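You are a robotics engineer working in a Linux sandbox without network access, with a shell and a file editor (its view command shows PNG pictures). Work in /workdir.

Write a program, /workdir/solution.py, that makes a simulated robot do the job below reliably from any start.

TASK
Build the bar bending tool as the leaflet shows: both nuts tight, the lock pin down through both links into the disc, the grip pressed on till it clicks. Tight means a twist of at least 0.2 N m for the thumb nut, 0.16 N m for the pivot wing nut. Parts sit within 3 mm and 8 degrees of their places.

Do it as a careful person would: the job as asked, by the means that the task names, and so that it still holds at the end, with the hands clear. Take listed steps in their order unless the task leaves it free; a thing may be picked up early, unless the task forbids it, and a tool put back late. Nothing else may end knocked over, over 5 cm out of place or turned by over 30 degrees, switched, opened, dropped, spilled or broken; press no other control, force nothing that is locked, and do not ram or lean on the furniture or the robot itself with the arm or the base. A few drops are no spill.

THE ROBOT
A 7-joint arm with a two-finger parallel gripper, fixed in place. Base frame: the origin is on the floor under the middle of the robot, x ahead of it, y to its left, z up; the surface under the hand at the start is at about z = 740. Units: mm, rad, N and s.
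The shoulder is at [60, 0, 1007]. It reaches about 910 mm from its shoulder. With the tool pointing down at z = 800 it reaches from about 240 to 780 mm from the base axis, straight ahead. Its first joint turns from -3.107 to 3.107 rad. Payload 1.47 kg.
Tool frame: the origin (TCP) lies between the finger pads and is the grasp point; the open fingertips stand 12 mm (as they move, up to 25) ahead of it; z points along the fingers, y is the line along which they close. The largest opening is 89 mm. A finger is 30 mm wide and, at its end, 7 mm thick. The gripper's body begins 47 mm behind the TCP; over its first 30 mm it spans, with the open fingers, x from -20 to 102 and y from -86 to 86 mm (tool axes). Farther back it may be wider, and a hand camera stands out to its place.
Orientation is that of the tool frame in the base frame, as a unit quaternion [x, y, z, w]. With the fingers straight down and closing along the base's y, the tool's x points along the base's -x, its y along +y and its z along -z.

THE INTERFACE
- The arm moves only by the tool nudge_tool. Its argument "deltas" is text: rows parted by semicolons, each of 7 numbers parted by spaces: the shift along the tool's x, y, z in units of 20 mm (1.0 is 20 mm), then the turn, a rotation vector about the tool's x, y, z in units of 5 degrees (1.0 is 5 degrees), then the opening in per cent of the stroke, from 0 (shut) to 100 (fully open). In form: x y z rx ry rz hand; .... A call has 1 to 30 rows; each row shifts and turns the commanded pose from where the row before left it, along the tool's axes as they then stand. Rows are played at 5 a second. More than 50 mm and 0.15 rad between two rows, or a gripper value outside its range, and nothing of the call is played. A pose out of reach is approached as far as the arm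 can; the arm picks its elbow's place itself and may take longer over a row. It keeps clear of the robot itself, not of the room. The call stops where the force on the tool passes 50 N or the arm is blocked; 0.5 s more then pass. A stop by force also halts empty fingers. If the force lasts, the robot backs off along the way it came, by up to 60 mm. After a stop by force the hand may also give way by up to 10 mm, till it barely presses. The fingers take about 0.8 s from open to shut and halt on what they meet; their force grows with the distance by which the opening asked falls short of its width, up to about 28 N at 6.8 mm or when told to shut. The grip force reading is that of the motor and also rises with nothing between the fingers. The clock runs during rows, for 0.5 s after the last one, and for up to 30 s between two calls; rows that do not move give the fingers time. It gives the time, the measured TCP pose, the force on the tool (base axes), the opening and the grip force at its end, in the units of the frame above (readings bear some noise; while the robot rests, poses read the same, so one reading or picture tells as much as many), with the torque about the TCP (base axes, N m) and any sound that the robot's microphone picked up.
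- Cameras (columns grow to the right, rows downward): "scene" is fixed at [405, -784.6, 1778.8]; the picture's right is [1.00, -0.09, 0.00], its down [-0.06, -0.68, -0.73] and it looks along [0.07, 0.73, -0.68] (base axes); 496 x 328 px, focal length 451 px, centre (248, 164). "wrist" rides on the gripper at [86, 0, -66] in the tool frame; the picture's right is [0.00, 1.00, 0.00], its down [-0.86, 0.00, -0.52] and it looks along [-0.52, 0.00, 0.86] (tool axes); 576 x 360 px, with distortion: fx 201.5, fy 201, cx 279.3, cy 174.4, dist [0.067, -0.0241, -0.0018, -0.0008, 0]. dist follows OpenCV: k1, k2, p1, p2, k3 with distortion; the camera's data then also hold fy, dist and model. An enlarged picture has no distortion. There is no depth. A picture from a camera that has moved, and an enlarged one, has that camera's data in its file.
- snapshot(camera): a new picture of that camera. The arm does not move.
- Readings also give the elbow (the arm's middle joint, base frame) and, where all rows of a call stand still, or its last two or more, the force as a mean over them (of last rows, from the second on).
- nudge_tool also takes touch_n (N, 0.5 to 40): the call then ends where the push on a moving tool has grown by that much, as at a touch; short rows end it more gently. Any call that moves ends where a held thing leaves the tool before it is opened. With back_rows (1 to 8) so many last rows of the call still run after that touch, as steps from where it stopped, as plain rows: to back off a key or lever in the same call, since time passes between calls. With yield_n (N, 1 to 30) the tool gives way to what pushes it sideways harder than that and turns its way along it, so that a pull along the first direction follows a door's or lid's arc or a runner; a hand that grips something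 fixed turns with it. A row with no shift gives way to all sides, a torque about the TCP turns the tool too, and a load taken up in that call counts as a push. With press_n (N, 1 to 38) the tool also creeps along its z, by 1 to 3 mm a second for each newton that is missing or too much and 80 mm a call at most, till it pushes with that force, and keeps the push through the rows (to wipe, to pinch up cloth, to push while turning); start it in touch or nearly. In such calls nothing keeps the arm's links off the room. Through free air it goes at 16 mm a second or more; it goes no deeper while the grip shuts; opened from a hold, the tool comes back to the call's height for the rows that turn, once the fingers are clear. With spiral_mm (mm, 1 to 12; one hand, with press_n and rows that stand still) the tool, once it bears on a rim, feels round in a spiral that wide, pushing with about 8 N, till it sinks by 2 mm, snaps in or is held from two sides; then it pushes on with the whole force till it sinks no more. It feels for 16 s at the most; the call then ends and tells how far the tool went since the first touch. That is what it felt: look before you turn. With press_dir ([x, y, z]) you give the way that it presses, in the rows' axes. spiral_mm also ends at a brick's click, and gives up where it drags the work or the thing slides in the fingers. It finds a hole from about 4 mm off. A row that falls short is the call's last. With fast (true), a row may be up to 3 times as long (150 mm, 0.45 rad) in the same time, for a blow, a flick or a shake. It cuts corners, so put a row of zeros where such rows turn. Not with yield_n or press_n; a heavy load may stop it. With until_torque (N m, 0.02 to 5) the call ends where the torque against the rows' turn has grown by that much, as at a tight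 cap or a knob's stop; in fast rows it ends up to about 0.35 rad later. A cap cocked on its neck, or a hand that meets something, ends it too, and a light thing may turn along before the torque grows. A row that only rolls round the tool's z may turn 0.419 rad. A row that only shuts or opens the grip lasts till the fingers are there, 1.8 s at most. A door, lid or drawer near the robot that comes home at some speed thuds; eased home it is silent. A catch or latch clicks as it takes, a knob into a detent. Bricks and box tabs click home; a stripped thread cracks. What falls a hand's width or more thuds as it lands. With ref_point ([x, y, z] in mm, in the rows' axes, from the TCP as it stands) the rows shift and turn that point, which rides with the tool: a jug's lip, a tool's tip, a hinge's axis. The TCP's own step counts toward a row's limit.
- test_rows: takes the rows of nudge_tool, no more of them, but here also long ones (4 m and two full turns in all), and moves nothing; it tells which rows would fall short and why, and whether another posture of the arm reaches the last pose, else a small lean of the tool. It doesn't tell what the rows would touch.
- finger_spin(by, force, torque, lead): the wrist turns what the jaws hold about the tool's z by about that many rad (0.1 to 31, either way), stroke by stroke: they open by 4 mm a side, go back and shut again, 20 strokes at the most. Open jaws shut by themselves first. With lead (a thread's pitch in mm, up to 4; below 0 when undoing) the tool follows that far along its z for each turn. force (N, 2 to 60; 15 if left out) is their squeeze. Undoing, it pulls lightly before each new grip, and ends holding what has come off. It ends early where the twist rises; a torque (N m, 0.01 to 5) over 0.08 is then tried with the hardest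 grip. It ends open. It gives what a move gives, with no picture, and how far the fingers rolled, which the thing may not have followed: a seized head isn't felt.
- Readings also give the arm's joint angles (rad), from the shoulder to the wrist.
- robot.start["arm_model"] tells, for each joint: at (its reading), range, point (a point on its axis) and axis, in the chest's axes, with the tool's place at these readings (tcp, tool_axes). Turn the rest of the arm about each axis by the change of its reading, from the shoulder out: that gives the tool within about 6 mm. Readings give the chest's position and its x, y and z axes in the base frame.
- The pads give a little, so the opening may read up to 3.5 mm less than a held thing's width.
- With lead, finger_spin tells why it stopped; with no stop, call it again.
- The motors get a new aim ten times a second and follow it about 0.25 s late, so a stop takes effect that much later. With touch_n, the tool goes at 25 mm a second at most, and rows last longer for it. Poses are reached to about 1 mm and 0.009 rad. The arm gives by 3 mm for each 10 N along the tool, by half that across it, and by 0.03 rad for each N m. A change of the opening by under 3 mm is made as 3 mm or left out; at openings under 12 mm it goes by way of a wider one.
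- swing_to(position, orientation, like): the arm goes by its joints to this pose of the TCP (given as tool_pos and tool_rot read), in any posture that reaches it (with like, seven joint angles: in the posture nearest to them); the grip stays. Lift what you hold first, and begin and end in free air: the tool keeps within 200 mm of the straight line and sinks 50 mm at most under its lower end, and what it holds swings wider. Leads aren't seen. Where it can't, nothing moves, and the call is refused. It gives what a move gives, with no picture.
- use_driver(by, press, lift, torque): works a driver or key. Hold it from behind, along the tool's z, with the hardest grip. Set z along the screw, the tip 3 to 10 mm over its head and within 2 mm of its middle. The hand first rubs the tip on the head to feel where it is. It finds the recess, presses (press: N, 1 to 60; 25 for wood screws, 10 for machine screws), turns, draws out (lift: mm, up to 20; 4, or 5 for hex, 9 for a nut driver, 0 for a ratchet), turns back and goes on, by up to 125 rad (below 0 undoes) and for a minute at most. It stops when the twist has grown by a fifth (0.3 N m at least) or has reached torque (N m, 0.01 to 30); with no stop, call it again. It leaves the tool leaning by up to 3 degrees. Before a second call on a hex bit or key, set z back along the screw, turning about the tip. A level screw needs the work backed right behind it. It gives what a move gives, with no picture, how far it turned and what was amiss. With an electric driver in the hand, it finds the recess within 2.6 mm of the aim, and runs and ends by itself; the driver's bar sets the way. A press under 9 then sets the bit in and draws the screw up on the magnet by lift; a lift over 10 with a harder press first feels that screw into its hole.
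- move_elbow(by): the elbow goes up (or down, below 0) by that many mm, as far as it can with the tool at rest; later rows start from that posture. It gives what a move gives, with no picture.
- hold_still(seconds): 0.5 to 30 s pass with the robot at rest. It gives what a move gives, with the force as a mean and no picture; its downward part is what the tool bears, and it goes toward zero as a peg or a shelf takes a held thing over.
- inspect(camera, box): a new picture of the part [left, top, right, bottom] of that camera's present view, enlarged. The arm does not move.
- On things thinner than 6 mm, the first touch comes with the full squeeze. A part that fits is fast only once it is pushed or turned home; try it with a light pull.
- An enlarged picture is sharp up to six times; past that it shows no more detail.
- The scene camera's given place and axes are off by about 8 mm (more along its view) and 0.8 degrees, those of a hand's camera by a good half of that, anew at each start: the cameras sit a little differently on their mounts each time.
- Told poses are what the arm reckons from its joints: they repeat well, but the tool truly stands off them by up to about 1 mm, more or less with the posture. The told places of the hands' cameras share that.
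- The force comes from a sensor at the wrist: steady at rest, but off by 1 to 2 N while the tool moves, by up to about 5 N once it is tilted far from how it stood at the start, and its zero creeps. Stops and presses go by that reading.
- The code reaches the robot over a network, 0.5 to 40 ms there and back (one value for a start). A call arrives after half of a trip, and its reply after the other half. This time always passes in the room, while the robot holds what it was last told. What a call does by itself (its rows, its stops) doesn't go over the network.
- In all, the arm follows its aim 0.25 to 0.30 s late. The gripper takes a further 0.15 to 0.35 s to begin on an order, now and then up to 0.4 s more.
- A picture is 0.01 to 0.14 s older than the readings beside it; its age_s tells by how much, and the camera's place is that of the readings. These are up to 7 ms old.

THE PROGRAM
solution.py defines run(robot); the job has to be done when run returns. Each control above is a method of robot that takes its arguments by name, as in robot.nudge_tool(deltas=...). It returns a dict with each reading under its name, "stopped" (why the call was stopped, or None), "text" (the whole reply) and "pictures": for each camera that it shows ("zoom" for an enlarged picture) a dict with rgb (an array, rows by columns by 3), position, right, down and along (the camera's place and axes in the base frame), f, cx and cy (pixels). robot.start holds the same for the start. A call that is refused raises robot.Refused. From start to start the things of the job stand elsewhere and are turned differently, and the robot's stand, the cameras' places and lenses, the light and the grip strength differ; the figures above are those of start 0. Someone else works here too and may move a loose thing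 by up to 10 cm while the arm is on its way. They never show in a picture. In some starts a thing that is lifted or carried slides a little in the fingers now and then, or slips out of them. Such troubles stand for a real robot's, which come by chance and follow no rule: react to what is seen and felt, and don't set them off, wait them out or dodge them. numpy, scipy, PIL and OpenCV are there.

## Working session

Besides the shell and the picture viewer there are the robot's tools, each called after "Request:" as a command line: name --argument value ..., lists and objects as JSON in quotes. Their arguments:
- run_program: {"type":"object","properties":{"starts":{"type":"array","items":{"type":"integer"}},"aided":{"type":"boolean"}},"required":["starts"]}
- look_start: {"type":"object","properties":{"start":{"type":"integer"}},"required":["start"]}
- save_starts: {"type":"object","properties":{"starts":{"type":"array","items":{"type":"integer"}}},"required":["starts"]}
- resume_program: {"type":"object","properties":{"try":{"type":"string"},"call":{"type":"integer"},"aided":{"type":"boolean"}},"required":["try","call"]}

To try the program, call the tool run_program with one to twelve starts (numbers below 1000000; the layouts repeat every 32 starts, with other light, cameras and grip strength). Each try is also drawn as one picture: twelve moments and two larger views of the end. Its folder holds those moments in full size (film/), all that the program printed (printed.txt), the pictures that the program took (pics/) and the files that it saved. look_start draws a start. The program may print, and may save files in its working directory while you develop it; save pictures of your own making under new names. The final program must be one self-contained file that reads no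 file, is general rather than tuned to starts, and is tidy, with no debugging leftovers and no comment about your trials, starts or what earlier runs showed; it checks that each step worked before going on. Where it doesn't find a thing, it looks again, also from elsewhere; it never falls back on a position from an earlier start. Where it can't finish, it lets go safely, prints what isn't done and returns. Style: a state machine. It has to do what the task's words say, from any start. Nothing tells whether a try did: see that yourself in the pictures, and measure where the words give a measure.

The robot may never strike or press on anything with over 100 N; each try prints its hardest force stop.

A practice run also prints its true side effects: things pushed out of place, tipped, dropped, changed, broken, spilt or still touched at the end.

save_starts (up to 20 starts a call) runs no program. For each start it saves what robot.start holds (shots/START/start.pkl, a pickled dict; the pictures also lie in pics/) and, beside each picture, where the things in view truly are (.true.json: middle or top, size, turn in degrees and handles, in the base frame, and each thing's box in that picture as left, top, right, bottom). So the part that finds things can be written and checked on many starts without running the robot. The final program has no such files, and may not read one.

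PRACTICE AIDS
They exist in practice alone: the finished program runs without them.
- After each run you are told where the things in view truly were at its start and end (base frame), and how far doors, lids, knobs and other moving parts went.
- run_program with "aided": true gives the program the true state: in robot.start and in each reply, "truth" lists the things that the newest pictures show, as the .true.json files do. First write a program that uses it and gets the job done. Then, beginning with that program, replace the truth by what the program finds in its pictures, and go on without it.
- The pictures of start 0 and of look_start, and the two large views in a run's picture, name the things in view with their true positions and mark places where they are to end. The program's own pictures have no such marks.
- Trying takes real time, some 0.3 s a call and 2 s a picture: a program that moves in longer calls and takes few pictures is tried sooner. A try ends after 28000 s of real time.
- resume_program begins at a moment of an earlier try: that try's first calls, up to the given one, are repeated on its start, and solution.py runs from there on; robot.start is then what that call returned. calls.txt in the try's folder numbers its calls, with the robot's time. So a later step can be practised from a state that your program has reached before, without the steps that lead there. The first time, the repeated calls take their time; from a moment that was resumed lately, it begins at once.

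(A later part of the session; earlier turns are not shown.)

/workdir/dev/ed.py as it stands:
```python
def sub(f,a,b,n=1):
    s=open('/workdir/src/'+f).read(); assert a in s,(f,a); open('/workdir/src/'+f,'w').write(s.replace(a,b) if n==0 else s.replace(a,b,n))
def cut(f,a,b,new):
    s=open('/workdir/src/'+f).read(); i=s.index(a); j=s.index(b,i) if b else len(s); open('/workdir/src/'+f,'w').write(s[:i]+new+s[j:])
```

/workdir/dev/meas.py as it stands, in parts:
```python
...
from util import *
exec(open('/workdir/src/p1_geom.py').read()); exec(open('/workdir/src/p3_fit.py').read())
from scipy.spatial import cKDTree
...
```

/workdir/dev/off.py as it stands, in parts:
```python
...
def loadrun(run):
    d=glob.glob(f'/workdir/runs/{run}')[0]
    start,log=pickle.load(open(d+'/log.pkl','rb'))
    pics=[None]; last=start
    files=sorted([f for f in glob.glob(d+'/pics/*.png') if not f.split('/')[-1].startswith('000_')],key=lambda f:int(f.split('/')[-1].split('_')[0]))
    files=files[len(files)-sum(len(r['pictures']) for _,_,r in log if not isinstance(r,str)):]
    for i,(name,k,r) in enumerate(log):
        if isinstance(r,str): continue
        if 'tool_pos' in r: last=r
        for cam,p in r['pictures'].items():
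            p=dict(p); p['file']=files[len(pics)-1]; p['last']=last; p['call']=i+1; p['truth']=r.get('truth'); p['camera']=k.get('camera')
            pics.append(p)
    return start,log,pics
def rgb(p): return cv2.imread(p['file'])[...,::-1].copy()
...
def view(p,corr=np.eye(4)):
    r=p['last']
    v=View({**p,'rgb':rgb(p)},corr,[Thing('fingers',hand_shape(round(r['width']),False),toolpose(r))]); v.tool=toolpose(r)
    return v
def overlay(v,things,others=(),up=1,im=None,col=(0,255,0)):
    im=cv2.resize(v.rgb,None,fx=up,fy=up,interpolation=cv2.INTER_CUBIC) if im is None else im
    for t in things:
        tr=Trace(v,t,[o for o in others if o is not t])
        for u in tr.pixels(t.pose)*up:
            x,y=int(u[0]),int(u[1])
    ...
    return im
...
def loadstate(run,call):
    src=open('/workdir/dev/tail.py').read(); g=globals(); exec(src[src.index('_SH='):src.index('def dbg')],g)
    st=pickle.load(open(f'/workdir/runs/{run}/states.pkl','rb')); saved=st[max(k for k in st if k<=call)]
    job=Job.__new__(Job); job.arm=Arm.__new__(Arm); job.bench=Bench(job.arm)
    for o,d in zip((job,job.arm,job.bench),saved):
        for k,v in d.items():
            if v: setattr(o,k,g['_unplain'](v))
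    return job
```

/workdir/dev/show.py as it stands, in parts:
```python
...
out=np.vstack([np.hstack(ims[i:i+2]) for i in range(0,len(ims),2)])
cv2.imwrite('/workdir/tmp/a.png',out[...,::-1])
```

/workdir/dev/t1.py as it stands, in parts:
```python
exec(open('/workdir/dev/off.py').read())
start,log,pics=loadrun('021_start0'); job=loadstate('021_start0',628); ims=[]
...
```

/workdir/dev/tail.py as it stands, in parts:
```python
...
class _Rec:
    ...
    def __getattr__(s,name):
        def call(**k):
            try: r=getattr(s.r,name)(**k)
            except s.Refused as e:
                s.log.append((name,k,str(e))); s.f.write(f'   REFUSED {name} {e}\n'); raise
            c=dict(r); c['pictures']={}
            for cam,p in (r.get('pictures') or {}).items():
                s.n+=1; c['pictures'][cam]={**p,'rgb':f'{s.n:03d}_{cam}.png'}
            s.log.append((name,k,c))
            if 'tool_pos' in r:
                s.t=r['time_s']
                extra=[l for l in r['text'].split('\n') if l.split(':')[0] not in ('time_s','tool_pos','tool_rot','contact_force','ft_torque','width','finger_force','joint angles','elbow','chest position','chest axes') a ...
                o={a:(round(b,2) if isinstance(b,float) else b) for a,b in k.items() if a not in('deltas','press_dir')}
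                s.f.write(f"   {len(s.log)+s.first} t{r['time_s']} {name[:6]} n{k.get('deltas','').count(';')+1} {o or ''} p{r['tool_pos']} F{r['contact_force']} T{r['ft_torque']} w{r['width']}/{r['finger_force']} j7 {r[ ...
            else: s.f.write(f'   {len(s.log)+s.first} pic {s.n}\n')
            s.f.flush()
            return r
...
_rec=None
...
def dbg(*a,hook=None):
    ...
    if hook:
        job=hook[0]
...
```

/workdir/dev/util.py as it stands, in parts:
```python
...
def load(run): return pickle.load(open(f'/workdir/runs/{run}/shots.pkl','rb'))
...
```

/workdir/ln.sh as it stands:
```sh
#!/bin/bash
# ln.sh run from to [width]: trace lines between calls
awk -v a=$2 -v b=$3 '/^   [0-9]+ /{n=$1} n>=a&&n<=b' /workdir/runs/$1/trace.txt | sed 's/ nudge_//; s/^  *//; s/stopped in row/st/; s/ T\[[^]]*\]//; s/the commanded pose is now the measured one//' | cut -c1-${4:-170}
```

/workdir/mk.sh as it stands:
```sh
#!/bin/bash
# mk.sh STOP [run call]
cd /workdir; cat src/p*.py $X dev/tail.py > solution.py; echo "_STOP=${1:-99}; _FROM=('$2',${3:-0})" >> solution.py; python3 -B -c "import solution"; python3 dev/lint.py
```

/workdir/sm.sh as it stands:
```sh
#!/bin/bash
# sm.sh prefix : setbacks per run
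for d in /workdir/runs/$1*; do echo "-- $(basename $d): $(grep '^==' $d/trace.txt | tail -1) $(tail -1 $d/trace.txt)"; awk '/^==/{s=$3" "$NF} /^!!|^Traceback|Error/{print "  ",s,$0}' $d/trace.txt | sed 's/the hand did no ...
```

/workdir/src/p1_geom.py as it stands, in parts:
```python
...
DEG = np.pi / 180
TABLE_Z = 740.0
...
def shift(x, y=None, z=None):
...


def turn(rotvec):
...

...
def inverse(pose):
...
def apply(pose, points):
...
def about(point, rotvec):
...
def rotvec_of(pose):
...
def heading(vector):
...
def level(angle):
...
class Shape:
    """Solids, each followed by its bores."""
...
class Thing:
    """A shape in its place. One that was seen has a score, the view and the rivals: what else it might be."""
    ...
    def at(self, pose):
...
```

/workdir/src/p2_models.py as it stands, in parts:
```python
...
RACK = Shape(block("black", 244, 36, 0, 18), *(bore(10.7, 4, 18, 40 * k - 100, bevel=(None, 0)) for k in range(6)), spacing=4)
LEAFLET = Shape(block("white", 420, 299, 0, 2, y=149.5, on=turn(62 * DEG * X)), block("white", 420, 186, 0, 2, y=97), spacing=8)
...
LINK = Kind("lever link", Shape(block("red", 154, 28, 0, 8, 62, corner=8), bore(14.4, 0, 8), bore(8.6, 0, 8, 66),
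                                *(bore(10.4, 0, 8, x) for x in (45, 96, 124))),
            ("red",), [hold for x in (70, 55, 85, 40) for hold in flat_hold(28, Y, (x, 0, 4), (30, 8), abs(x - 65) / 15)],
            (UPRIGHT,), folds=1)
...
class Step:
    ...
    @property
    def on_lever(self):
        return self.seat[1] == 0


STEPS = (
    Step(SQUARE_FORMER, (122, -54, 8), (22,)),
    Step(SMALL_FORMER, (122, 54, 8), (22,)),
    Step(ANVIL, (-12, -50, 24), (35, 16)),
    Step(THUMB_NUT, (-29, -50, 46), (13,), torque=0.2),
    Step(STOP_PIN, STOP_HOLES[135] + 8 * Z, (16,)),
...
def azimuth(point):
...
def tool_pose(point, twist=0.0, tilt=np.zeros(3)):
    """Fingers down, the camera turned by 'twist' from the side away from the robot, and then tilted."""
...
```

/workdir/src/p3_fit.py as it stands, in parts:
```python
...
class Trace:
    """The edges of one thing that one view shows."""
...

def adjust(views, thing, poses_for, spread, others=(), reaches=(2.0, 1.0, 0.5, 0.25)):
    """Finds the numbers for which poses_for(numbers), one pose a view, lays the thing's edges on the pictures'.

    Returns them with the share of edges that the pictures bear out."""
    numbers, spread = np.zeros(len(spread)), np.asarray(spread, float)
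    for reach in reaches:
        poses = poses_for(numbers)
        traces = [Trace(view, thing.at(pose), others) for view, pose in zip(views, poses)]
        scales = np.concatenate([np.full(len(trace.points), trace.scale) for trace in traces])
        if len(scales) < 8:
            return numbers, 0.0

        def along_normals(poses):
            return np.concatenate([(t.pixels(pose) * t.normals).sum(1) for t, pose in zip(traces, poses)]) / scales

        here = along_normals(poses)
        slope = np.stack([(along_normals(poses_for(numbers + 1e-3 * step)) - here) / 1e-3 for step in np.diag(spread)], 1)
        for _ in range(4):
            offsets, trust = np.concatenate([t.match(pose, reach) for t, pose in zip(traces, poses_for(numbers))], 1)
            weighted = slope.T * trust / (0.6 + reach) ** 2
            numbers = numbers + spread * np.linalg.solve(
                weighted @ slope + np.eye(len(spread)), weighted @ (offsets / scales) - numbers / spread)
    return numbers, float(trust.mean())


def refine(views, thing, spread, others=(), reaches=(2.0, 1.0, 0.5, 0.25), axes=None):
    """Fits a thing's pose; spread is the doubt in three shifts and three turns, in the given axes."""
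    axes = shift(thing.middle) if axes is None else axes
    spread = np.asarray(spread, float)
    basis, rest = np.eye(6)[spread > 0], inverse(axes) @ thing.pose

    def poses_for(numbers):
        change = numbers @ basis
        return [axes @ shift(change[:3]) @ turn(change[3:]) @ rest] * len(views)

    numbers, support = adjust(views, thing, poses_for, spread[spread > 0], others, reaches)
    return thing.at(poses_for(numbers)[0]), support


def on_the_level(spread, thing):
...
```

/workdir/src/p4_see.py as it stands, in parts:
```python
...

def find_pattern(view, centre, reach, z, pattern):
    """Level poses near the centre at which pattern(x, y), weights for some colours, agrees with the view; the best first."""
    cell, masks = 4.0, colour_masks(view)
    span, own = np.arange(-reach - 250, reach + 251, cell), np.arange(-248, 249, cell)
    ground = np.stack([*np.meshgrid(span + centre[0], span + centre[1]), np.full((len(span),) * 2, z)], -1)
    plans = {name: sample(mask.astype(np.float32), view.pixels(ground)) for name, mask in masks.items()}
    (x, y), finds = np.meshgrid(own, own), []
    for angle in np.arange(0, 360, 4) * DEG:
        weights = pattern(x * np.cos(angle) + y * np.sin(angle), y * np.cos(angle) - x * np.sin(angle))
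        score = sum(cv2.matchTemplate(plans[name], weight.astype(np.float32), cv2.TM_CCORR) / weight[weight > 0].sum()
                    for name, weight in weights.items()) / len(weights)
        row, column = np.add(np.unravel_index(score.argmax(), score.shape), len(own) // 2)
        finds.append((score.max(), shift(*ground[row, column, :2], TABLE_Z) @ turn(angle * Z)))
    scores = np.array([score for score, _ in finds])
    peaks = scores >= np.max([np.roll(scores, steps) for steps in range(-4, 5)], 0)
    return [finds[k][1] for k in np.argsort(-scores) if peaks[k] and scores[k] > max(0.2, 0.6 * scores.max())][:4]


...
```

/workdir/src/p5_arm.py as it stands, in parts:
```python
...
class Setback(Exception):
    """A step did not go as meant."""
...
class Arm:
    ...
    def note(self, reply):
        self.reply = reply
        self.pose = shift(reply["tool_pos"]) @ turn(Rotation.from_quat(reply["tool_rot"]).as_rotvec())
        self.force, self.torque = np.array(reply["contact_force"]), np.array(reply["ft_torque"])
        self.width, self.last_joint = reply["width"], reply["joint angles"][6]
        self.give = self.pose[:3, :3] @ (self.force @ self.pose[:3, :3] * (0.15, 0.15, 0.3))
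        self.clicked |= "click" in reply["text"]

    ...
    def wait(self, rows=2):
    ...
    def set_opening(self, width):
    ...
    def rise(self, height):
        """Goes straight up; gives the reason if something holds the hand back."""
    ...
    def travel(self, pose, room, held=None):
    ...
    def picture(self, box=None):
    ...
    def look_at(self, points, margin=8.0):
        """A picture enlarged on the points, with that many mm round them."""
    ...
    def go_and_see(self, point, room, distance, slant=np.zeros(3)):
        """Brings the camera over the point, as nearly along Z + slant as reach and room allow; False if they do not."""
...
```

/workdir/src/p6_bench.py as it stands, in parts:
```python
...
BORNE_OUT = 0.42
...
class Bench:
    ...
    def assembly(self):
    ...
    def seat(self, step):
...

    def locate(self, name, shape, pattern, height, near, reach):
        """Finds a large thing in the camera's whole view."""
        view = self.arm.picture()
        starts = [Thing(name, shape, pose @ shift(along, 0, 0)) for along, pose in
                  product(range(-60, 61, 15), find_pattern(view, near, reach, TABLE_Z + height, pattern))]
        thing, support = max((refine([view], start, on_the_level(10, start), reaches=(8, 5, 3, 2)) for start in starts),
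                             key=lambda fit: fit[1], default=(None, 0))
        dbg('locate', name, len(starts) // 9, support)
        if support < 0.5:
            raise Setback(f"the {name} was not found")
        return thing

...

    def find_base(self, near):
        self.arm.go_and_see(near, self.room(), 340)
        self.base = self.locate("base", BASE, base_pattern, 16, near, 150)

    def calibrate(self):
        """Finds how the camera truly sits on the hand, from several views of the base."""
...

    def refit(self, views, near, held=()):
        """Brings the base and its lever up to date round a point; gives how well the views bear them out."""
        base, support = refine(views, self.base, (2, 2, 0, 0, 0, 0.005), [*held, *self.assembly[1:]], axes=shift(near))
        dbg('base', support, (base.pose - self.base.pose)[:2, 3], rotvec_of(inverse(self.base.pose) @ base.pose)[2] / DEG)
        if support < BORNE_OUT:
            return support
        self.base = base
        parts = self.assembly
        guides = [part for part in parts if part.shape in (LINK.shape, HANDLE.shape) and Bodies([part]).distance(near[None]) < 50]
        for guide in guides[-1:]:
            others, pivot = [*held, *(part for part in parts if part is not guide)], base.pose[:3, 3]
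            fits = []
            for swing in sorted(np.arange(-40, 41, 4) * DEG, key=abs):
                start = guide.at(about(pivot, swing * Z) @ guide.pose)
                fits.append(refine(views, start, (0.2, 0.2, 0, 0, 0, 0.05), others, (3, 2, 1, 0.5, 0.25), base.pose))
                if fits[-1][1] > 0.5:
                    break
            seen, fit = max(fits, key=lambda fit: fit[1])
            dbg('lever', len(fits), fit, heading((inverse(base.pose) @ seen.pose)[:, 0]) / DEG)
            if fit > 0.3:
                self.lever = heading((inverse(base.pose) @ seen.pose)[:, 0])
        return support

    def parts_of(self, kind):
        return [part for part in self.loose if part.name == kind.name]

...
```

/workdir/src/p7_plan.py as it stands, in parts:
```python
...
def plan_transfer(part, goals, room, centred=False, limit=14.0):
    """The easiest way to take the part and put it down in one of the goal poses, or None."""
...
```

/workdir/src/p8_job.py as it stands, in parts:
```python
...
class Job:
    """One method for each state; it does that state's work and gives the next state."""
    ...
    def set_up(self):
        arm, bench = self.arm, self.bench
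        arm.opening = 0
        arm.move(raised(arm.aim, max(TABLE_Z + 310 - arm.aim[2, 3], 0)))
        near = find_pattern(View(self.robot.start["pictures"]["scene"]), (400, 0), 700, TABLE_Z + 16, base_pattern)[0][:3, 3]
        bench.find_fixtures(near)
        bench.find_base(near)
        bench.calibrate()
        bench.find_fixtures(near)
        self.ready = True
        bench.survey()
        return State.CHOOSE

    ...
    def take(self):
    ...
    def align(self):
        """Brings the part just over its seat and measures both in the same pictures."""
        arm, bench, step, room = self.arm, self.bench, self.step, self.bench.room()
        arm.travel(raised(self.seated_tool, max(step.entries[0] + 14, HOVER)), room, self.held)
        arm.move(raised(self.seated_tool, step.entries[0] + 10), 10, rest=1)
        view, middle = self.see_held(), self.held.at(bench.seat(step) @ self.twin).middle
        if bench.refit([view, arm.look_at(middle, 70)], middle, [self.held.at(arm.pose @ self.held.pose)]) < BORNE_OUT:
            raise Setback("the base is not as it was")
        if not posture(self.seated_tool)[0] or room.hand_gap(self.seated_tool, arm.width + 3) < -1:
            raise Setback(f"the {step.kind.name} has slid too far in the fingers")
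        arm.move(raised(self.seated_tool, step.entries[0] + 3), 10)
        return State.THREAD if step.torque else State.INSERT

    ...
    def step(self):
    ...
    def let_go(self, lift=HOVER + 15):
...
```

```bash
cd /workdir && ./ln.sh 021_start1 360 385 200
```

```text
360 t608.3 n12  p[716.1,-59.9,930.6] F[0.6,0.6,-0.5] w0.0/22.4 j7 -0.047 
361 pic 131
seen [733. -61. 771.] ['lever handle/1/0 0.80', 'lever link/1/0 0.30', 'lever handle/1/0 0.26', 'lever link/1/0 0.26']
second 0.67
plan True 0.66 [27.    0.   27.91] [ 0.  0. -1.]
== TAKE 14 lever handle @361
362 t612.6 n9  p[712.9,-41.0,813.6] F[0.2,-0.1,0.0] w34.1/0.1 j7 0.614 
363 pic 132
hover 0.78 [-0.35  0.23  0.  ]
364 t616.1 n15 {touch_n: 5} p[712.8,-41.7,768.9] F[0.2,0.4,-0.1] w34.1/0.1 j7 0.606 
365 t617.5 n1  p[712.8,-41.6,768.8] F[0.3,0.0,0.0] w24.0/27.6 j7 0.613 
366 t619.2 n6  p[713.1,-41.9,813.4] F[0.7,0.5,-3.4] w24.0/27.6 j7 0.618 
367 pic 133
in hand 0.75 [-0.09  0.24  0.13] [ 0.    0.23 -0.12]
== ALIGN 14 lever handle @367
368 t622.0 n11  p[592.0,173.1,846.6] F[0.5,0.8,-4.1] w24.0/27.4 j7 0.991 
369 t623.0 n2  p[592.7,173.6,842.3] F[0.5,0.2,-3.6] w24.0/28.2 j7 0.991 
370 pic 134
in hand 0.69 [-0.15  0.24  0.13] [ 0.04  0.05 -0.05]
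371 pic 135
base 0.65 [ 0.76 -0.4 ] -0.04
lever 21 0.44 -2.36
372 t624.7 n1  p[589.4,168.5,835.0] F[0.5,0.0,-3.3] w24.0/27.9 j7 1.025 
== INSERT 14 lever handle @372
373 t626.9 n21 {touch_n: 8} p[588.7,168.2,832.5] F[0.1,0.6,-2.0] w24.0/28.0 j7 1.025 st 9 TOUCH
insert True [-0.09  0.27 31.31]
374 t628.7 n18 {touch_n: 8} p[589.7,168.3,832.4] F[0.1,0.6,-2.1] w24.0/27.6 j7 1.025 st 6 TOUCH
insert True [ 0.91  0.37 31.21]
375 t645.8 n4 {press_n: 12,spiral_mm: 3} p[590.9,170.5,832.4] F[-0.9,0.9,5.4] w24.0/27.7 j7 1.044 the tool went since the first touch: [1.5,1.7,0.0]
spiral [ 2.11  2.57 31.21]
376 t647.8 n17 {touch_n: 8} p[590.1,168.9,832.2] F[0.2,0.2,-2.1] w24.0/27.8 j7 1.011 st 7 TOUCH
insert True [ 1.31  0.97 31.01]
377 t664.9 n4 {press_n: 12,spiral_mm: 3} p[593.2,171.6,831.7] F[0.5,0.7,4.4] w24.0/28.0 j7 1.026 the tool went since the first touch: [1.8,2.2,-0.2]
spiral [ 4.41  3.67 30.51]
378 t666.7 n16 {touch_n: 8} p[590.2,168.5,831.9] F[0.1,0.4,-1.9] w24.0/27.8 j7 1.012 st 6 TOUCH
insert True [ 1.41  0.57 30.71]
379 t683.9 n4 {press_n: 12,spiral_mm: 3} p[592.1,170.9,831.8] F[0.5,0.0,4.2] w24.0/27.9 j7 1.033 the tool went since the first touch: [1.6,1.9,-0.1]
spiral [ 3.31  2.97 30.61]
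!! INSERT the lever handle does not go home
== RECOVER 14 lever handle @379
380 t687.6 n16 {touch_n: 20} p[590.9,171.0,902.6] F[0.3,0.2,-4.1] w24.0/27.6 j7 1.037 
== ALIGN 14 lever handle @380
381 t688.8 n3  p[587.1,167.3,845.6] F[0.6,0.2,-3.9] w24.0/28.2 j7 1.023 
382 t689.7 n2  p[589.1,167.7,841.4] F[0.6,0.4,-4.0] w24.0/28.3 j7 1.021 
383 pic 136
in hand 0.68 [0.52 0.16 0.09] [ 0.21 -1.06  0.07]
384 pic 137
base 0.63 [-0.46  0.12] 0.00
lever 3 0.71 0.36
385 t690.7 n1  p[592.5,172.4,834.3] F[0.4,0.2,-3.7] w24.0/27.9 j7 1.002 
== INSERT 14 lever handle @385
```

```bash
cd /workdir && cat > tmp/q.py <<'E'
exec(open('/workdir/dev/off.py').read())
import re
for d in sorted(glob.glob('/workdir/runs/0[12]*')):
    try: start,log=pickle.load(open(d+'/log.pkl','rb'))
    except Exception as e: continue
    tg=None
    for i,(n,k,r) in enumerate(log):
        if isinstance(r,str) or 'tool_pos' not in r: continue
        if k.get('deltas','').count(';')==0 and r['width']>5 and r['finger_force']>15 and tg is None: tg=(r['time_s'],np.array(r['tool_pos']))
        elif tg and r['width']<3:
            print(d[-11:],i+1,'lost; since grip %.1f'%(r['time_s']-tg[0]),'moved',(np.array(r['tool_pos'])-tg[1]).round(),r.get('heard'),(r['stopped'] or '')[:40]); tg=None
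        elif r['finger_force']<5: tg=None
        if r.get('heard') and 'thud' not in str(r.get('heard')): print('   ',d[-11:],i+1,repr(r.get('heard')))
print([k for k in r]); print(log[3][2]['pictures'] if not isinstance(log[3][2],str) else '')
E
python3 tmp/q.py | cut -c1-220; grep -h 'heard' runs/021_start8/trace.txt | cut -c1-200; grep -l 'not where' runs/*/trace.txt
```

```text
/018_start3 77 lost; since grip 3.8 moved [ 43. 132.  76.] None stopped in row 7: the held thing left th
/020_start2 162 lost; since grip 5.6 moved [ 128. -276.  115.] thud stopped in row 16: the held thing left t
/020_start3 215 lost; since grip 4.7 moved [ 90. 294.  85.] None stopped in row 12: the held thing left t
/021_start0 235 lost; since grip 1.5 moved [-0. -0. 45.] None stopped in row 6: the held thing left th
/021_start0 337 lost; since grip 3.6 moved [ 23. -23. 115.] thud stopped in row 6: the held thing left th
/021_start1 535 lost; since grip 3.5 moved [ -14. -128.   47.] None stopped in row 6: the held thing left th
    /021_start1 582 'snap'
    /021_start8 604 'snap'
['stopped', 'text', 'time_s', 'tool_pos', 'tool_rot', 'contact_force', 'ft_torque', 'width', 'finger_force', 'joint angles', 'elbow', "joints allow a turn about the tool's z of", 'chest position', 'chest axes', 'pictures
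{'zoom': {'position': array([ 583.8,  210.8, 1149.5]), 'right': array([ 0.37, -0.93,  0.  ]), 'down': array([-0.93, -0.37,  0.05]), 'along': array([-0.04, -0.02, -1.  ]), 'f': 191.7, 'cx': 269.7, 'cy': 168.0, 'age_s': 0.
   604 t1183.4 nudge_ n12 {press_n: 30} p[420.9,37.6,869.0] F[-9.1,-2.5,29.7] T[-0.17,0.38,0.04] w0.0/21.8 j7 0.089 heard: snap
```

```bash
cd /workdir && cat > dev/t_lev.py <<'E'
exec(open('/workdir/dev/off.py').read())
ims=[]
for run in sys.argv[1:]:
    start,log,pics=loadrun(run)
    st=pickle.load(open(f'/workdir/runs/{run}/states.pkl','rb'))
    for call,s in st.items():
        if s[3] not in('INSERT',): continue
        job=loadstate(run,call); b=job.bench
        if not any(x.kind is LINK for x in STEPS[:b.built]): continue
        ps=[p for p in pics[1:] if p['call']<=call][-2:]
        vs=[view(p,job.arm.correction) for p in ps]
        held=job.held.at(vs[0].tool@job.held.pose)
        was=b.lever; b.lever=0
        parts=b.assembly[1:]
        mov=[p for p,x in zip(parts,STEPS) if x.on_lever and (x.seat[0] or x.kind is LINK)]
        sh=Shape(*[replace(q,place=inverse(b.base.pose)@p.pose@q.place) for p in mov for q in p.shape.prisms])
        others=[held,b.base]+[p for p in parts if not any(p is m for m in mov)]
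        out=[]
        for sw in (0,-2,2,-4,4):
            seen,sup=refine(vs,Thing('lever',sh,b.base.pose@turn(sw*DEG*Z)),(0.2,0.2,0,0,0,0.02),others,(1.5,1,0.5,0.25),b.base.pose)
            out.append('%.2f:%.2f'%(heading((inverse(b.base.pose)@seen.pose)[:,0])/DEG,sup))
        print(run[-2:],call,b.built,'was %.2f'%(was/DEG),out)
        if abs(was)>2*DEG: ims.append(overlay(vs[1],[Thing('l',sh,b.base.pose)],others))
if ims: cv2.imwrite('/workdir/tmp/a.png',np.hstack(ims[:2])[...,::-1])
E
python3 dev/t_lev.py 021_start1 021_start8
```

```text
t1 283 9 was 0.02 ['0.02:0.84', '-0.00:0.84', '0.04:0.84', '-0.03:0.84', '0.06:0.84']
t1 300 10 was -0.13 ['-0.13:0.85', '-0.16:0.85', '-0.10:0.85', '-0.19:0.85', '5.15:0.07']
t1 317 11 was -0.00 ['0.00:0.72', '-0.01:0.72', '0.02:0.72', '-0.03:0.72', '2.19:0.17']
t1 338 12 was 0.47 ['0.46:0.66', '-2.12:0.21', '0.47:0.66', '-3.73:0.14', '4.58:0.17']
t1 355 13 was 0.43 ['0.32:0.72', '0.29:0.71', '0.34:0.72', '-3.26:0.09', '1.42:0.23']
t1 372 14 was -2.36 ['0.57:0.00', '-2.32:0.37', '2.00:0.00', '-2.33:0.36', '1.95:0.00']
t1 385 14 was 0.36 ['0.35:0.70', '-2.00:0.00', '1.88:0.23', '-2.86:0.00', '3.47:0.12']
t1 414 15 was 0.66 ['0.68:0.52', '-1.84:0.30', '2.56:0.39', '-2.92:0.26', '2.60:0.39']
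t1 432 16 was 0.41 ['0.40:0.83', '0.29:0.83', '0.50:0.83', '0.16:0.81', '0.63:0.80']
t1 552 18 was 0.06 ['0.05:0.64', '0.01:0.63', '0.08:0.64', '-0.20:0.58', '4.45:0.14']
t1 572 19 was 0.48 ['0.54:0.47', '-1.65:0.23', '0.54:0.47', '-3.80:0.19', '3.61:0.16']
t8 287 9 was 0.03 ['0.03:0.90', '0.02:0.90', '0.04:0.90', '0.01:0.90', '2.78:0.23']
t8 304 10 was -0.12 ['-0.11:0.89', '-0.17:0.88', '-0.06:0.89', '-4.23:0.22', '4.00:0.20']
t8 321 11 was 0.00 ['-0.01:0.71', '-0.03:0.71', '0.01:0.71', '-0.05:0.71', '3.84:0.12']
t8 339 12 was -0.07 ['0.05:0.65', '0.03:0.65', '0.08:0.65', '-4.87:0.16', '3.96:0.12']
t8 356 13 was -0.19 ['-0.03:0.73', '-0.05:0.72', '-0.01:0.73', '-4.70:0.11', '5.20:0.12']
t8 373 14 was 0.05 ['0.11:0.61', '0.10:0.61', '0.13:0.61', '-1.70:0.20', '1.92:0.18']
t8 390 15 was -4.68 ['-0.16:0.25', '-2.43:0.14', '1.46:0.13', '-4.04:0.45', '3.61:0.18']
t8 403 15 was -4.28 ['0.61:0.35', '-2.49:0.15', '1.41:0.17', '-4.27:0.48', '2.66:0.43']
t8 432 15 was -4.21 ['0.08:0.54', '-2.36:0.13', '1.46:0.00', '-4.21:0.52', '2.70:0.40']
t8 455 16 was -1.49 ['-1.49:0.82', '-1.50:0.82', '0.51:0.39', '-1.51:0.82', '4.92:0.19']
t8 576 18 was -1.77 ['-1.83:0.72', '-1.90:0.72', '1.49:0.12', '-1.95:0.73', '2.94:0.12']
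t8 596 19 was -1.91 ['-0.32:0.45', '-1.91:0.45', '1.33:0.15', '-3.83:0.14', '4.51:0.09']
```

View /workdir/tmp/a.png

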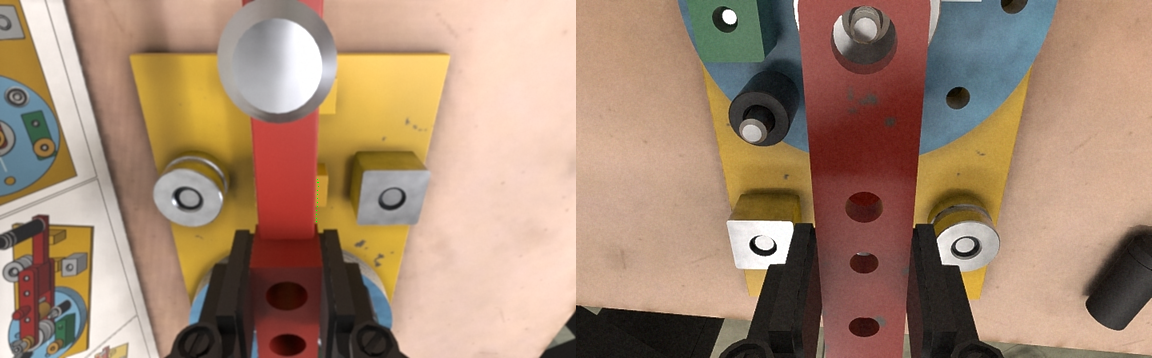

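```bash
cd /workdir && cat > tmp/e.py <<'E'
exec(open('/workdir/dev/ed.py').read())
# support needs enough edge points
sub('p3_fit.py','def adjust(views, thing, poses_for, spread, others=(), reaches=(2.0, 1.0, 0.5, 0.25)):','def adjust(views, thing, poses_for, spread, others=(), reaches=(2.0, 1.0, 0.5, 0.25), fewest=8):')
sub('p3_fit.py',"""    Returns them with the share of edges that the pictures bear out.""","""    Returns them with the share of edge points that the pictures bear out, counting at least 'fewest' points.""")
sub('p3_fit.py','if len(scales) < 8:','if len(scales) < max(8, fewest / 2):')
sub('p3_fit.py','return numbers, float(trust.mean())','return numbers, float(trust.sum() / max(len(trust), fewest))')
sub('p3_fit.py','reaches=(2.0, 1.0, 0.5, 0.25), axes=None):','reaches=(2.0, 1.0, 0.5, 0.25), axes=None, fewest=8):')
sub('p3_fit.py','spread[spread > 0], others, reaches)','spread[spread > 0], others, reaches, fewest)')
sub('p5_arm.py','self.clicked |= "click" in reply["text"]','self.clicked |= any(sound in str(reply.get("heard")) for sound in ("click", "snap"))')
sub('p2_models.py','''    def on_lever(self):
        return self.seat[1] == 0''','''    def on_lever(self):
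        return self.kind is LINK or self.seat[1] == 0 < self.seat[0]''')
cut('p6_bench.py','    def locate(','    def find_base(','''    def locate(self, name, shape, pattern, height, near, reach, plausible=lambda pose: True):
        """Finds a large thing in the camera's whole view."""
        view = self.arm.picture()
        poses = find_pattern(view, near, reach, TABLE_Z + height, pattern, plausible)
        starts = [Thing(name, shape, pose @ shift(along, 0, 0)) for along, pose in product(range(-60, 61, 15), poses)]
        thing, support = max((refine([view], start, on_the_level(10, start), reaches=(8, 5, 3, 2), fewest=60) for start in starts),
                             key=lambda fit: fit[1], default=(None, 0))
        dbg('locate', name, len(starts) // 9, support)
        if support < 0.5:
            raise Setback(f"the {name} was not found")
        return thing

    def find_fixtures(self, near, aside):
        """Finds the leaflet, which stands behind the base, and the rack of stop pins."""
        def behind_base(pose):
            x, y, _ = apply(inverse(pose), near)
            return abs(x) < 260 and -320 < y < 0 and pose[:3, 1] @ level(azimuth(pose[:3, 3])) > 0.6

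        self.arm.travel(tool_pose(near + aside + 310 * Z, 0, 0.5 * np.cross(level(azimuth(near)), Z)), self.room())
        self.leaflet = self.locate("leaflet", LEAFLET, leaflet_pattern, 0, near, 400, behind_base)
        self.rack = self.locate("rack", RACK, rack_pattern, 14, near, 550)

''')
sub('p4_see.py','def find_pattern(view, centre, reach, z, pattern):','def find_pattern(view, centre, reach, z, pattern, plausible=lambda pose: True):')
sub('p4_see.py','scores = np.array([score for score, _ in finds])','scores = np.array([score * plausible(pose) for score, pose in finds])')
cut('p6_bench.py','    def refit(','    def parts_of(','''    def refit(self, views, near, held=()):
        """Brings the base and its lever up to date round a point; False if the views do not bear the base out."""
        base, support = refine(views, self.base, (2, 2, 0, 0, 0, 0.005), [*held, *self.assembly[1:]], axes=shift(near))
        dbg('base', support, (base.pose - self.base.pose)[:2, 3], rotvec_of(inverse(self.base.pose) @ base.pose)[2] / DEG)
        if support < BORNE_OUT:
            return False
        self.base = base
        pivot, parts = base.pose @ turn(self.lever * Z), self.assembly
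        swinging = [part for part, step in zip(parts[1:], STEPS) if step.on_lever]
        lever = Shape(*(replace(prism, place=inverse(pivot) @ part.pose @ prism.place)
                        for part in swinging for prism in part.shape.prisms))
        others = [*held, *(part for part in parts if part not in swinging)]
        for swing in sorted(np.arange(-60, 61, 3) * DEG, key=abs)[:3 if held else None] if swinging else ():
            seen, support = refine(views, Thing("lever", lever, pivot @ turn(swing * Z)), (0.2, 0.2, 0, 0, 0, 0.02),
                                   others, (1.5, 1, 0.5, 0.25), base.pose, 150)
            dbg('lever', swing / DEG, support, heading((inverse(base.pose) @ seen.pose)[:, 0]) / DEG, [len(Trace(v, seen, others).points) for v in views])
            if support > 0.53:
                self.lever = heading((inverse(base.pose) @ seen.pose)[:, 0])
                break
        return True

''')
sub('p8_job.py','if bench.refit([view, arm.look_at(middle, 70)], middle, [self.held.at(arm.pose @ self.held.pose)]) < BORNE_OUT:','if not bench.refit([view, arm.look_at(middle, 70)], middle, [self.held.at(arm.pose @ self.held.pose)]):')
sub('p8_job.py','''        bench.find_fixtures(near)
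        bench.find_base(near)
        bench.calibrate()
        bench.find_fixtures(near)''','''        aside = 50 * level(2.4 * self.setbacks) * (self.setbacks > 0)
        bench.find_fixtures(near, aside)
        bench.find_base(near)
        bench.calibrate()
        bench.find_fixtures(near, aside)''')
E
python3 tmp/e.py && cat > dev/x3.py <<'E'

# data: drop parts over the base
import random as _rnd
def _drops(self):
    arm,bench=self.arm,self.bench
    rng=_rnd.Random(int(bench.base.pose[0,3]*10))
    cands=[p for p in bench.loose]
    rng.shuffle(cands); done=set(); n=0
    spots=[(-45,20),(10,45),(70,-55),(75,55),(160,-45),(160,45),(-60,-60),(60,0)]; rng.shuffle(spots)
    for part in cands:
        if part.name in done or n>=7: continue
        try:
            room=bench.room(part); self.part=part
            spot=apply(bench.base.pose,(spots[n][0]+rng.uniform(-15,15),spots[n][1]+rng.uniform(-15,15),95))
            goal=shift(spot-part.middle*(1,1,0)-TABLE_Z*Z)@part.pose
            a=rng.uniform(0,6.28)
            self.plan=plan_transfer(part,[about(spot,(a+k*np.pi)*Z)@goal for k in (0,1)],room); self.twin=None
            if not self.plan: continue
            self.take()
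            arm.travel(self.plan.goal@inverse(self.held.pose),bench.room(),self.held)
            arm.set_opening(arm.width+15); self.held=None; arm.wait(5); arm.rise(40)
            done.add(part.name); n+=1
            mid=apply(bench.base.pose,(50,0,20))
            for sl in (0*Z,0.55*level(azimuth(mid)+1.57),0.55*level(azimuth(mid)-1.57)):
                arm.go_and_see(mid,bench.room(),300,sl); arm.look_at(mid,150); arm.look_at(spot-75*Z,75)
                dbg('DROP',part.name,_rec.n,spot)
        except Setback as e:
            dbg('!!',e); self.let_go()
    raise KeyboardInterrupt
_choose=Job.choose
def _ch(self):
    if self.bench.built>=(0 if int(self.robot.start['tool_pos'][0])%2 else 8): _drops(self)
    return _choose(self)
Job.choose=_ch
E
X=dev/x3.py ./mk.sh
```

```text
(no output)
```

Request:
run_program --starts '[4,5,12,13]' --aided true

```text
start 4: the program ran to its end; ended at 281 s after 198 calls; force stops 0; side effects: none; picture: runs/022_start4/film.png
truly, at the start (base frame, mm): bender base middle [520.0, 88.0, 783.0], turned -90.0 degrees; anvil block middle [426.0, 351.0, 751.0], turned -157.0 degrees; plain stop pin middle [585.0, 485.0, 771.0], turned -90.0 degrees; plain stop pin middle [585.0, 445.0, 771.0], turned -90.0 degrees; stop roller middle [374.0, 54.0, 753.0], turned -138.0 degrees; stop roller middle [324.0, 520.0, 753.0], turned -90.0 degrees; lever link middle [529.0, -122.0, 744.0], turned -172.0 degrees; lever link middle [399.0, -234.0, 744.0], turned -74.0 degrees; large former middle [350.0, 247.0, 752.0], turned -59.0 degrees; shouldered pin middle [346.0, 372.0, 760.0], turned -42.0 degrees; shouldered pin middle [434.0, 410.0, 760.0], turned 21.0 degrees; shouldered pin middle [714.0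, 325.0, 760.0], turned 47.0 degrees; pressure roller middle [508.0, 365.0, 752.0], turned 172.0 degrees; lever handle middle [527.0, -230.0, 771.0], turned -23.0 degrees; thrust washer middle [339.0, 471.0, 744.0], turned 136.0 degrees; lock pin middle [694.0, 479.0, 747.0], turned -150.0 degrees
truly, at the end (base frame, mm): bender base middle [520.0, 88.0, 783.0], turned -90.0 degrees; anvil block middle [426.0, 351.0, 751.0], turned -157.0 degrees; plain stop pin middle [585.0, 485.0, 771.0], turned -90.0 degrees; plain stop pin middle [476.0, 59.0, 775.0], turned -123.0 degrees; stop roller middle [374.0, 54.0, 753.0], turned -138.0 degrees; stop roller middle [527.0, 88.0, 777.0], turned -157.0 degrees; lever link middle [565.0, -13.0, 752.0], turned 179.0 degrees; lever link middle [399.0, -234.0, 744.0], turned -74.0 degrees; large former middle [350.0, 247.0, 752.0], turned -59.0 degrees; shouldered pin middle [346.0, 372.0, 760.0], turned -42.0 degrees; shouldered pin middle [434.0, 410.0, 760.0], turned 21.0 degrees; shouldered pin middle [714.0, 325.0, 760.0], turned 47.0 degrees; pressure roller middle [508.0, 365.0, 752.0], turned 172.0 degrees; lever handle middle [453.0, -32.0, 779.0], turned -33.0 degrees; thrust washer middle [428.0, 228.0, 748.0], turned -3.0 degrees; lock pin middle [542.0, 124.0, 772.0], turned 131.0 degrees

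start 5: the program ran to its end; ended at 649 s after 389 calls; force stops 0; side effects: none; picture: runs/022_start5/film.png
truly, at the start (base frame, mm): bender base middle [583.0, 289.0, 783.0], turned -44.0 degrees; anvil block middle [195.0, 518.0, 751.0], turned 42.0 degrees; plain stop pin middle [351.0, 626.0, 771.0], turned -44.0 degrees; plain stop pin middle [380.0, 598.0, 771.0], turned -44.0 degrees; stop roller middle [295.0, 471.0, 753.0], turned 143.0 degrees; stop roller middle [212.0, 433.0, 753.0], turned -153.0 degrees; lever link middle [607.0, 67.0, 744.0], turned -131.0 degrees; lever link middle [823.0, 226.0, 744.0], turned 52.0 degrees; large former middle [373.0, 450.0, 752.0], turned 46.0 degrees; shouldered pin middle [243.0, 382.0, 760.0], turned -140.0 degrees; shouldered pin middle [302.0, 605.0, 760.0], turned 155.0 degrees; shouldered pin middle [247.0, 550.0, 760.0], turned 32.0 degrees; pressure roller middle [402.0, 305.0, 752.0], turned -64.0 degrees; lever handle middle [806.0, 58.0, 771.0], turned -5.0 degrees; thrust washer middle [406.0, 729.0, 744.0], turned 107.0 degrees; lock pin middle [454.0, 216.0, 747.0], turned -138.0 degrees
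truly, at the end (base frame, mm): bender base middle [583.0, 289.0, 783.0], turned -44.0 degrees; anvil block middle [503.0, 298.0, 775.0], turned -44.0 degrees; plain stop pin middle [546.0, 268.0, 775.0], turned -59.0 degrees; stop roller middle [545.0, 384.0, 777.0], turned 128.0 degrees; stop roller middle [546.0, 269.0, 777.0], turned 102.0 degrees; lever link middle [607.0, 67.0, 744.0], turned -131.0 degrees; lever link middle [546.0, 231.0, 757.0], turned 11.0 degrees; large former middle [606.0, 285.0, 776.0], turned 9.0 degrees; shouldered pin middle [243.0, 382.0, 760.0], turned -140.0 degrees; shouldered pin middle [633.0, 307.0, 768.0], turned 128.0 degrees; shouldered pin middle [247.0, 550.0, 760.0], turned 32.0 degrees; pressure roller middle [513.0, 370.0, 776.0], turned -58.0 degrees; lever handle middle [421.0, 307.0, 771.0], turned 124.0 degrees; thrust washer middle [406.0, 729.0, 744.0], turned 107.0 degrees; lock pin middle [696.0, 252.0, 769.0], turned -152.0 degrees; small former middle [670.0, 279.0, 760.0], turned 157.0 degrees

start 12: the program ran to its end; ended at 307 s after 213 calls; force stops 0; side effects: none; picture: runs/022_start12/film.png
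truly, at the start (base frame, mm): bender base middle [622.0, -115.0, 783.0], turned -90.0 degrees; anvil block middle [867.0, 177.0, 751.0], turned 92.0 degrees; plain stop pin middle [688.0, 324.0, 771.0], turned -94.0 degrees; plain stop pin middle [686.0, 284.0, 771.0], turned -94.0 degrees; stop roller middle [414.0, -37.0, 753.0], turned 43.0 degrees; stop roller middle [435.0, 253.0, 753.0], turned -103.0 degrees; lever link middle [721.0, -473.0, 744.0], turned 52.0 degrees; lever link middle [606.0, -488.0, 744.0], turned 96.0 degrees; large former middle [535.0, 118.0, 752.0], turned -112.0 degrees; shouldered pin middle [572.0, 338.0, 760.0], turned -173.0 degrees; shouldered pin middle [563.0, 255.0, 760.0], turned -100.0 degrees; shouldered pin middle [448.0, 23.0, 760.0], turned -109.0 degrees; pressure roller middle [754.0, 336.0, 752.0], turned -121.0 degrees; lever handle middle [463.0, -211.0, 771.0], turned -147.0 degrees; thrust washer middle [498.0, 294.0, 744.0], turned 25.0 degrees; lock pin middle [452.0, 153.0, 747.0], turned 93.0 degrees
truly, at the end (base frame, mm): bender base middle [622.0, -115.0, 783.0], turned -90.0 degrees; plain stop pin middle [718.0, -139.0, 749.0], turned -33.0 degrees; plain stop pin middle [686.0, 284.0, 771.0], turned -94.0 degrees; stop roller middle [414.0, -37.0, 753.0], turned 43.0 degrees; stop roller middle [635.0, -7.0, 777.0], turned -126.0 degrees; lever link middle [721.0, -473.0, 744.0], turned 52.0 degrees; lever link middle [671.0, -230.0, 752.0], turned -124.0 degrees; large former middle [535.0, 118.0, 752.0], turned -112.0 degrees; shouldered pin middle [572.0, 338.0, 760.0], turned -173.0 degrees; shouldered pin middle [606.0, -121.0, 784.0], turned -136.0 degrees; shouldered pin middle [448.0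, 23.0, 760.0], turned -109.0 degrees; pressure roller middle [679.0, -81.0, 776.0], turned -163.0 degrees; lever handle middle [462.0, -212.0, 771.0], turned -148.0 degrees; thrust washer middle [498.0, 294.0, 744.0], turned 25.0 degrees; lock pin middle [555.0, 2.0, 761.0], turned -3.0 degrees; small former middle [527.0, -149.0, 756.0], turned 153.0 degrees

start 13: the program ran to its end; ended at 321 s after 221 calls; force stops 0; side effects: none; picture: runs/022_start13/film.png
truly, at the start (base frame, mm): bender base middle [483.0, -193.0, 783.0], turned -91.0 degrees; anvil block middle [315.0, -202.0, 751.0], turned 5.0 degrees; plain stop pin middle [535.0, 185.0, 771.0], turned -90.0 degrees; plain stop pin middle [535.0, 145.0, 771.0], turned -90.0 degrees; stop roller middle [595.0, 24.0, 753.0], turned 81.0 degrees; stop roller middle [285.0, -20.0, 753.0], turned 43.0 degrees; lever link middle [417.0, -413.0, 744.0], turned -34.0 degrees; lever link middle [283.0, -606.0, 744.0], turned 94.0 degrees; large former middle [284.0, 169.0, 752.0], turned 167.0 degrees; shouldered pin middle [307.0, 244.0, 760.0], turned -40.0 degrees; shouldered pin middle [291.0, 98.0, 760.0], turned 53.0 degrees; shouldered pin middle [399.0, 186.0, 760.0], turned 108.0 degrees; pressure roller middle [434.0, 125.0, 752.0], turned 3.0 degrees; lever handle middle [515.0, -582.0, 771.0], turned -93.0 degrees; thrust washer middle [626.0, 104.0, 744.0], turned -164.0 degrees; lock pin middle [366.0, -18.0, 747.0], turned -109.0 degrees
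truly, at the end (base frame, mm): bender base middle [483.0, -193.0, 783.0], turned -91.0 degrees; anvil block middle [315.0, -202.0, 751.0], turned 5.0 degrees; stop roller middle [285.0, -20.0, 753.0], turned 43.0 degrees; lever link middle [408.0, -311.0, 752.0], turned -50.0 degrees; lever link middle [283.0, -606.0, 744.0], turned 94.0 degrees; large former middle [284.0, 169.0, 752.0], turned 167.0 degrees; shouldered pin middle [307.0, 244.0, 760.0], turned -40.0 degrees; shouldered pin middle [291.0, 98.0, 760.0], turned 53.0 degrees; shouldered pin middle [399.0, 186.0, 760.0], turned 108.0 degrees; pressure roller middle [434.0, 125.0, 752.0], turned 3.0 degrees; lever handle middle [515.0, -104.0, 795.0], turned -90.0 degrees; lock pin middle [366.0, -18.0, 748.0], turned -109.0 degrees; small former middle [515.0, -297.0, 760.0], turned 94.0 degrees; square former middle [460.0, -207.0, 781.0], turned -66.0 degrees; thumb nut middle [579.0, -87.0, 754.0], turned 75.0 degrees; pivot wing nut middle [528.0, -225.0, 759.0], turned 20.0 degrees
```

```bash
cd /workdir; ./sm.sh 022; cat > tmp/q.py <<'E'
exec(open('/workdir/dev/off.py').read())
rows=[]
for s in (4,5,12,13):
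    run=f'022_start{s}'; start,log,pics=loadrun(run)
    L=[l for l in open(f'/workdir/runs/{run}/trace.txt') if l.startswith('DROP')]
    print(run,[' '.join(l.split('[')[0].split()[1:]) for l in L[::3]])
    n=int(L[-3].split('[')[0].split()[-1])
    rows.append(rgb(pics[n-1]))
cv2.imwrite('/workdir/tmp/a.png',np.vstack([np.hstack(rows[:2]),np.hstack(rows[2:])])[...,::-1])
E
python3 tmp/q.py
```

```text
-- 022_start12: == CHOOSE 0 square former @78 real 254.26 cpu 21.84 pics 105
-- 022_start13: == CHOOSE 0 square former @77 real 265.26 cpu 26.81 pics 109
   0 @77 !! the plain stop pin is not where it was
-- 022_start4: == CHOOSE 0 square former @65 real 230.88 cpu 19.51 pics 100
-- 022_start5: == CHOOSE 8 lever link @239 real 599.63 cpu 26.96 pics 148
   8 @239 !! the fingers did not close on the grip
   8 @239 !! the thrust washer is not where it was
022_start4 ['plain stop pin 48', 'lever handle 56', 'lever link 64', 'stop roller 72', 'thumb nut 80', 'thrust washer 88', 'lock pin 96']
022_start5 ['shouldered pin 94', 'lock pin 102', 'lever link 112', 'pressure roller 120', 'large former 128', 'lever handle 136', 'wing nut 144']
022_start12 ['shouldered pin 53', 'small former 61', 'lever link 69', 'pressure roller 77', 'plain stop pin 85', 'lock pin 93', 'stop roller 101']
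022_start13 ['lever link 56', 'grip 64', 'lever handle 72', 'thumb nut 80', 'square former 88', 'small former 97', 'wing nut 105']
```

View /workdir/tmp/a.png

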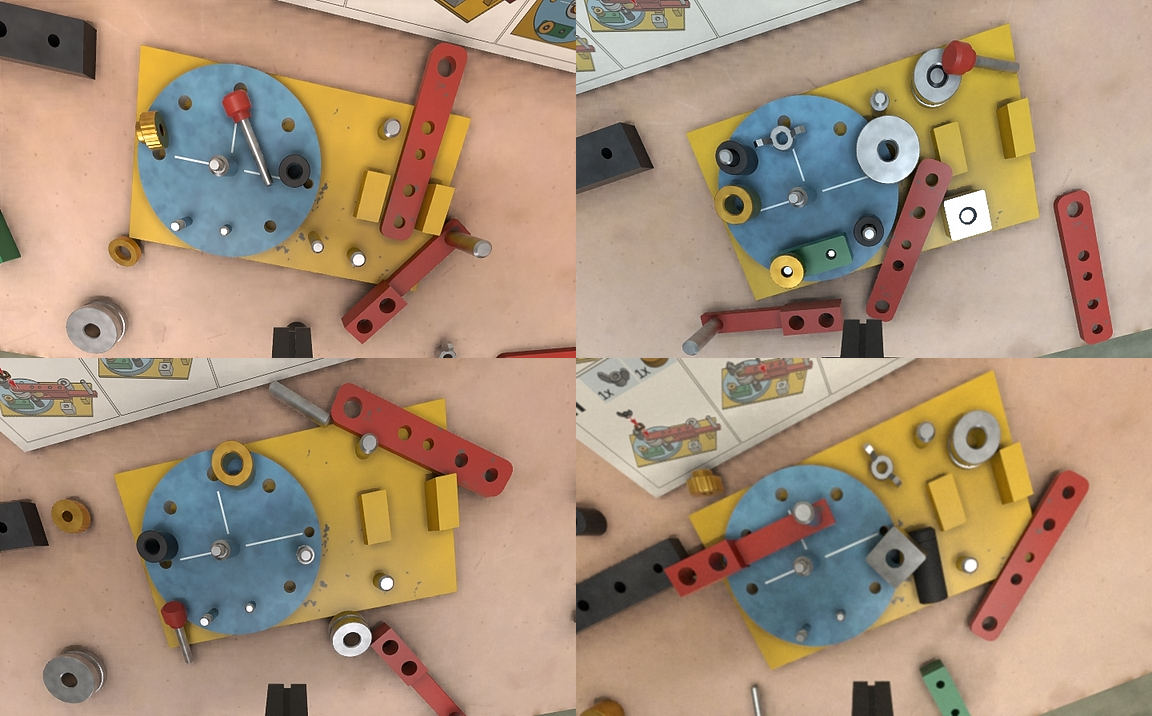

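```bash
cd /workdir && grep -B5 '^!!' runs/022_start13/trace.txt runs/022_start5/trace.txt | cut -d- -f2- | sed 's/ T\[[^]]*\]//' | cut -c1-150; grep -h 'seen.*\(grip\|washer\)' runs/022_start5/trace.txt | cut -c1-170| head -8; grep -h 'seen.*\[.plain\|  pin \|^rack' runs/022_start13/trace.txt | cut -c1-100 | tr '\n' ';'
```

```text
   175 t250.0 nudge_ n19  p[532.4,105.2,837.7] F[-0.2,0.2,-0.2] w20.0/0.1 j7 0.36 
   176 t251.1 move_e n1 {by: 150} p[532.3,105.0,837.9] F[-0.3,0.4,0.4] w20.0/0.2 j7 0.194 out of reach,approached as far as the arm can: row 1
   177 t252.0 nudge_ n2  p[532.4,105.3,837.9] F[-0.1,0.1,0.1] w20.0/0.1 j7 0.195 
   178 pic 93
hover 0.06 [ 0.2  -0.78  0.  ]
runs/022_start13/trace.txt:!! the plain stop pin is not where it was
-
   278 t457.1 nudge_ n15  p[776.8,-99.2,809.3] F[0.3,-0.5,-0.1] w72.0/0.0 j7 -0.065 
   279 pic 107
hover 0.82 [-0.3  -0.01  0.  ]
   280 t460.7 nudge_ n15 {touch_n: 5} p[776.3,-97.8,764.3] F[0.5,-0.3,0.1] w72.0/0.0 j7 -0.065 
   281 t462.8 nudge_ n1  p[776.7,-98.8,765.8] F[-1.2,-1.2,3.6] w52.8/27.3 j7 -0.059 
runs/022_start5/trace.txt:!! the fingers did not close on the grip
-
   283 t466.4 nudge_ n8  p[776.4,-98.7,823.8] F[0.1,-0.5,-0.2] w60.5/3.6 j7 -0.054 
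   284 t473.3 nudge_ n30  p[417.7,699.5,833.7] F[0.5,0.2,-0.5] w52.8/24.9 j7 0.265 
   285 t474.6 nudge_ n4  p[404.9,727.8,813.5] F[0.4,-0.3,0.0] w52.8/24.3 j7 0.257 
   286 pic 108
hover 0.06 [1.43 1.91 0.  ]
runs/022_start5/trace.txt:!! the thrust washer is not where it was
  seen [405. 729. 744.] ['thrust washer/1/0 0.78', 'thumb nut/1/0 0.55', 'pressure roller/1/0 0.51', 'thumb nut/-1/-90 0.49']
  seen [302. 606. 760.] ['shouldered pin/1/0 0.87', 'plain stop pin/1/0 0.54', 'stop roller/1/0 0.38', 'grip/-1/-90 0.19']
  seen [294. 471. 753.] ['stop roller/1/0 0.89', 'grip/1/0 0.40', 'grip/-1/-90 0.33', 'grip/-1/-90 0.32']
  seen [211. 433. 753.] ['stop roller/1/0 0.85', 'grip/1/0 0.38', 'grip/-1/-90 0.35', 'grip/-1/-90 0.35']
  seen [401. 305. 752.] ['pressure roller/1/0 0.82', 'thrust washer/1/0 0.42', 'thumb nut/1/0 0.21', 'pressure roller/0/-8 0.21']
  seen [554. 136. 748.] ['thumb nut/1/0 0.86', 'thumb nut/-1/-90 0.62', 'thrust washer/1/0 0.55', 'pressure roller/1/0 0.32']
  seen [779. -99. 753.] ['grip/0/-96 0.82', 'grip/0/84 0.65', 'large former/0/-7 0.21', 'large former/0/173 0.21']
seen [554. 136. 748.] ['thumb nut/1/0 0.84', 'thumb nut/-1/-90 0.46', 'thrust washer/1/0 0.45', 'pressure roller/1/0 0.30']
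rack 0.60;  pin -100.00 0.16;  pin -60.00 0.21;  pin -20.00 0.29;  pin 20.00 0.42;  seen [533. 105. 771.] ['plain stop pin/1/0 0.54'];  pin 60.00 0.51;  seen [536. 145. 771.] ['plain stop pin/1/0 0.78'];  pin 100.00 0.54;  seen [537. 184. 771.] ['plain stop pin/1/0 0.77'];  pin -100.00 0.08;  pin -60.00 0.13;
```

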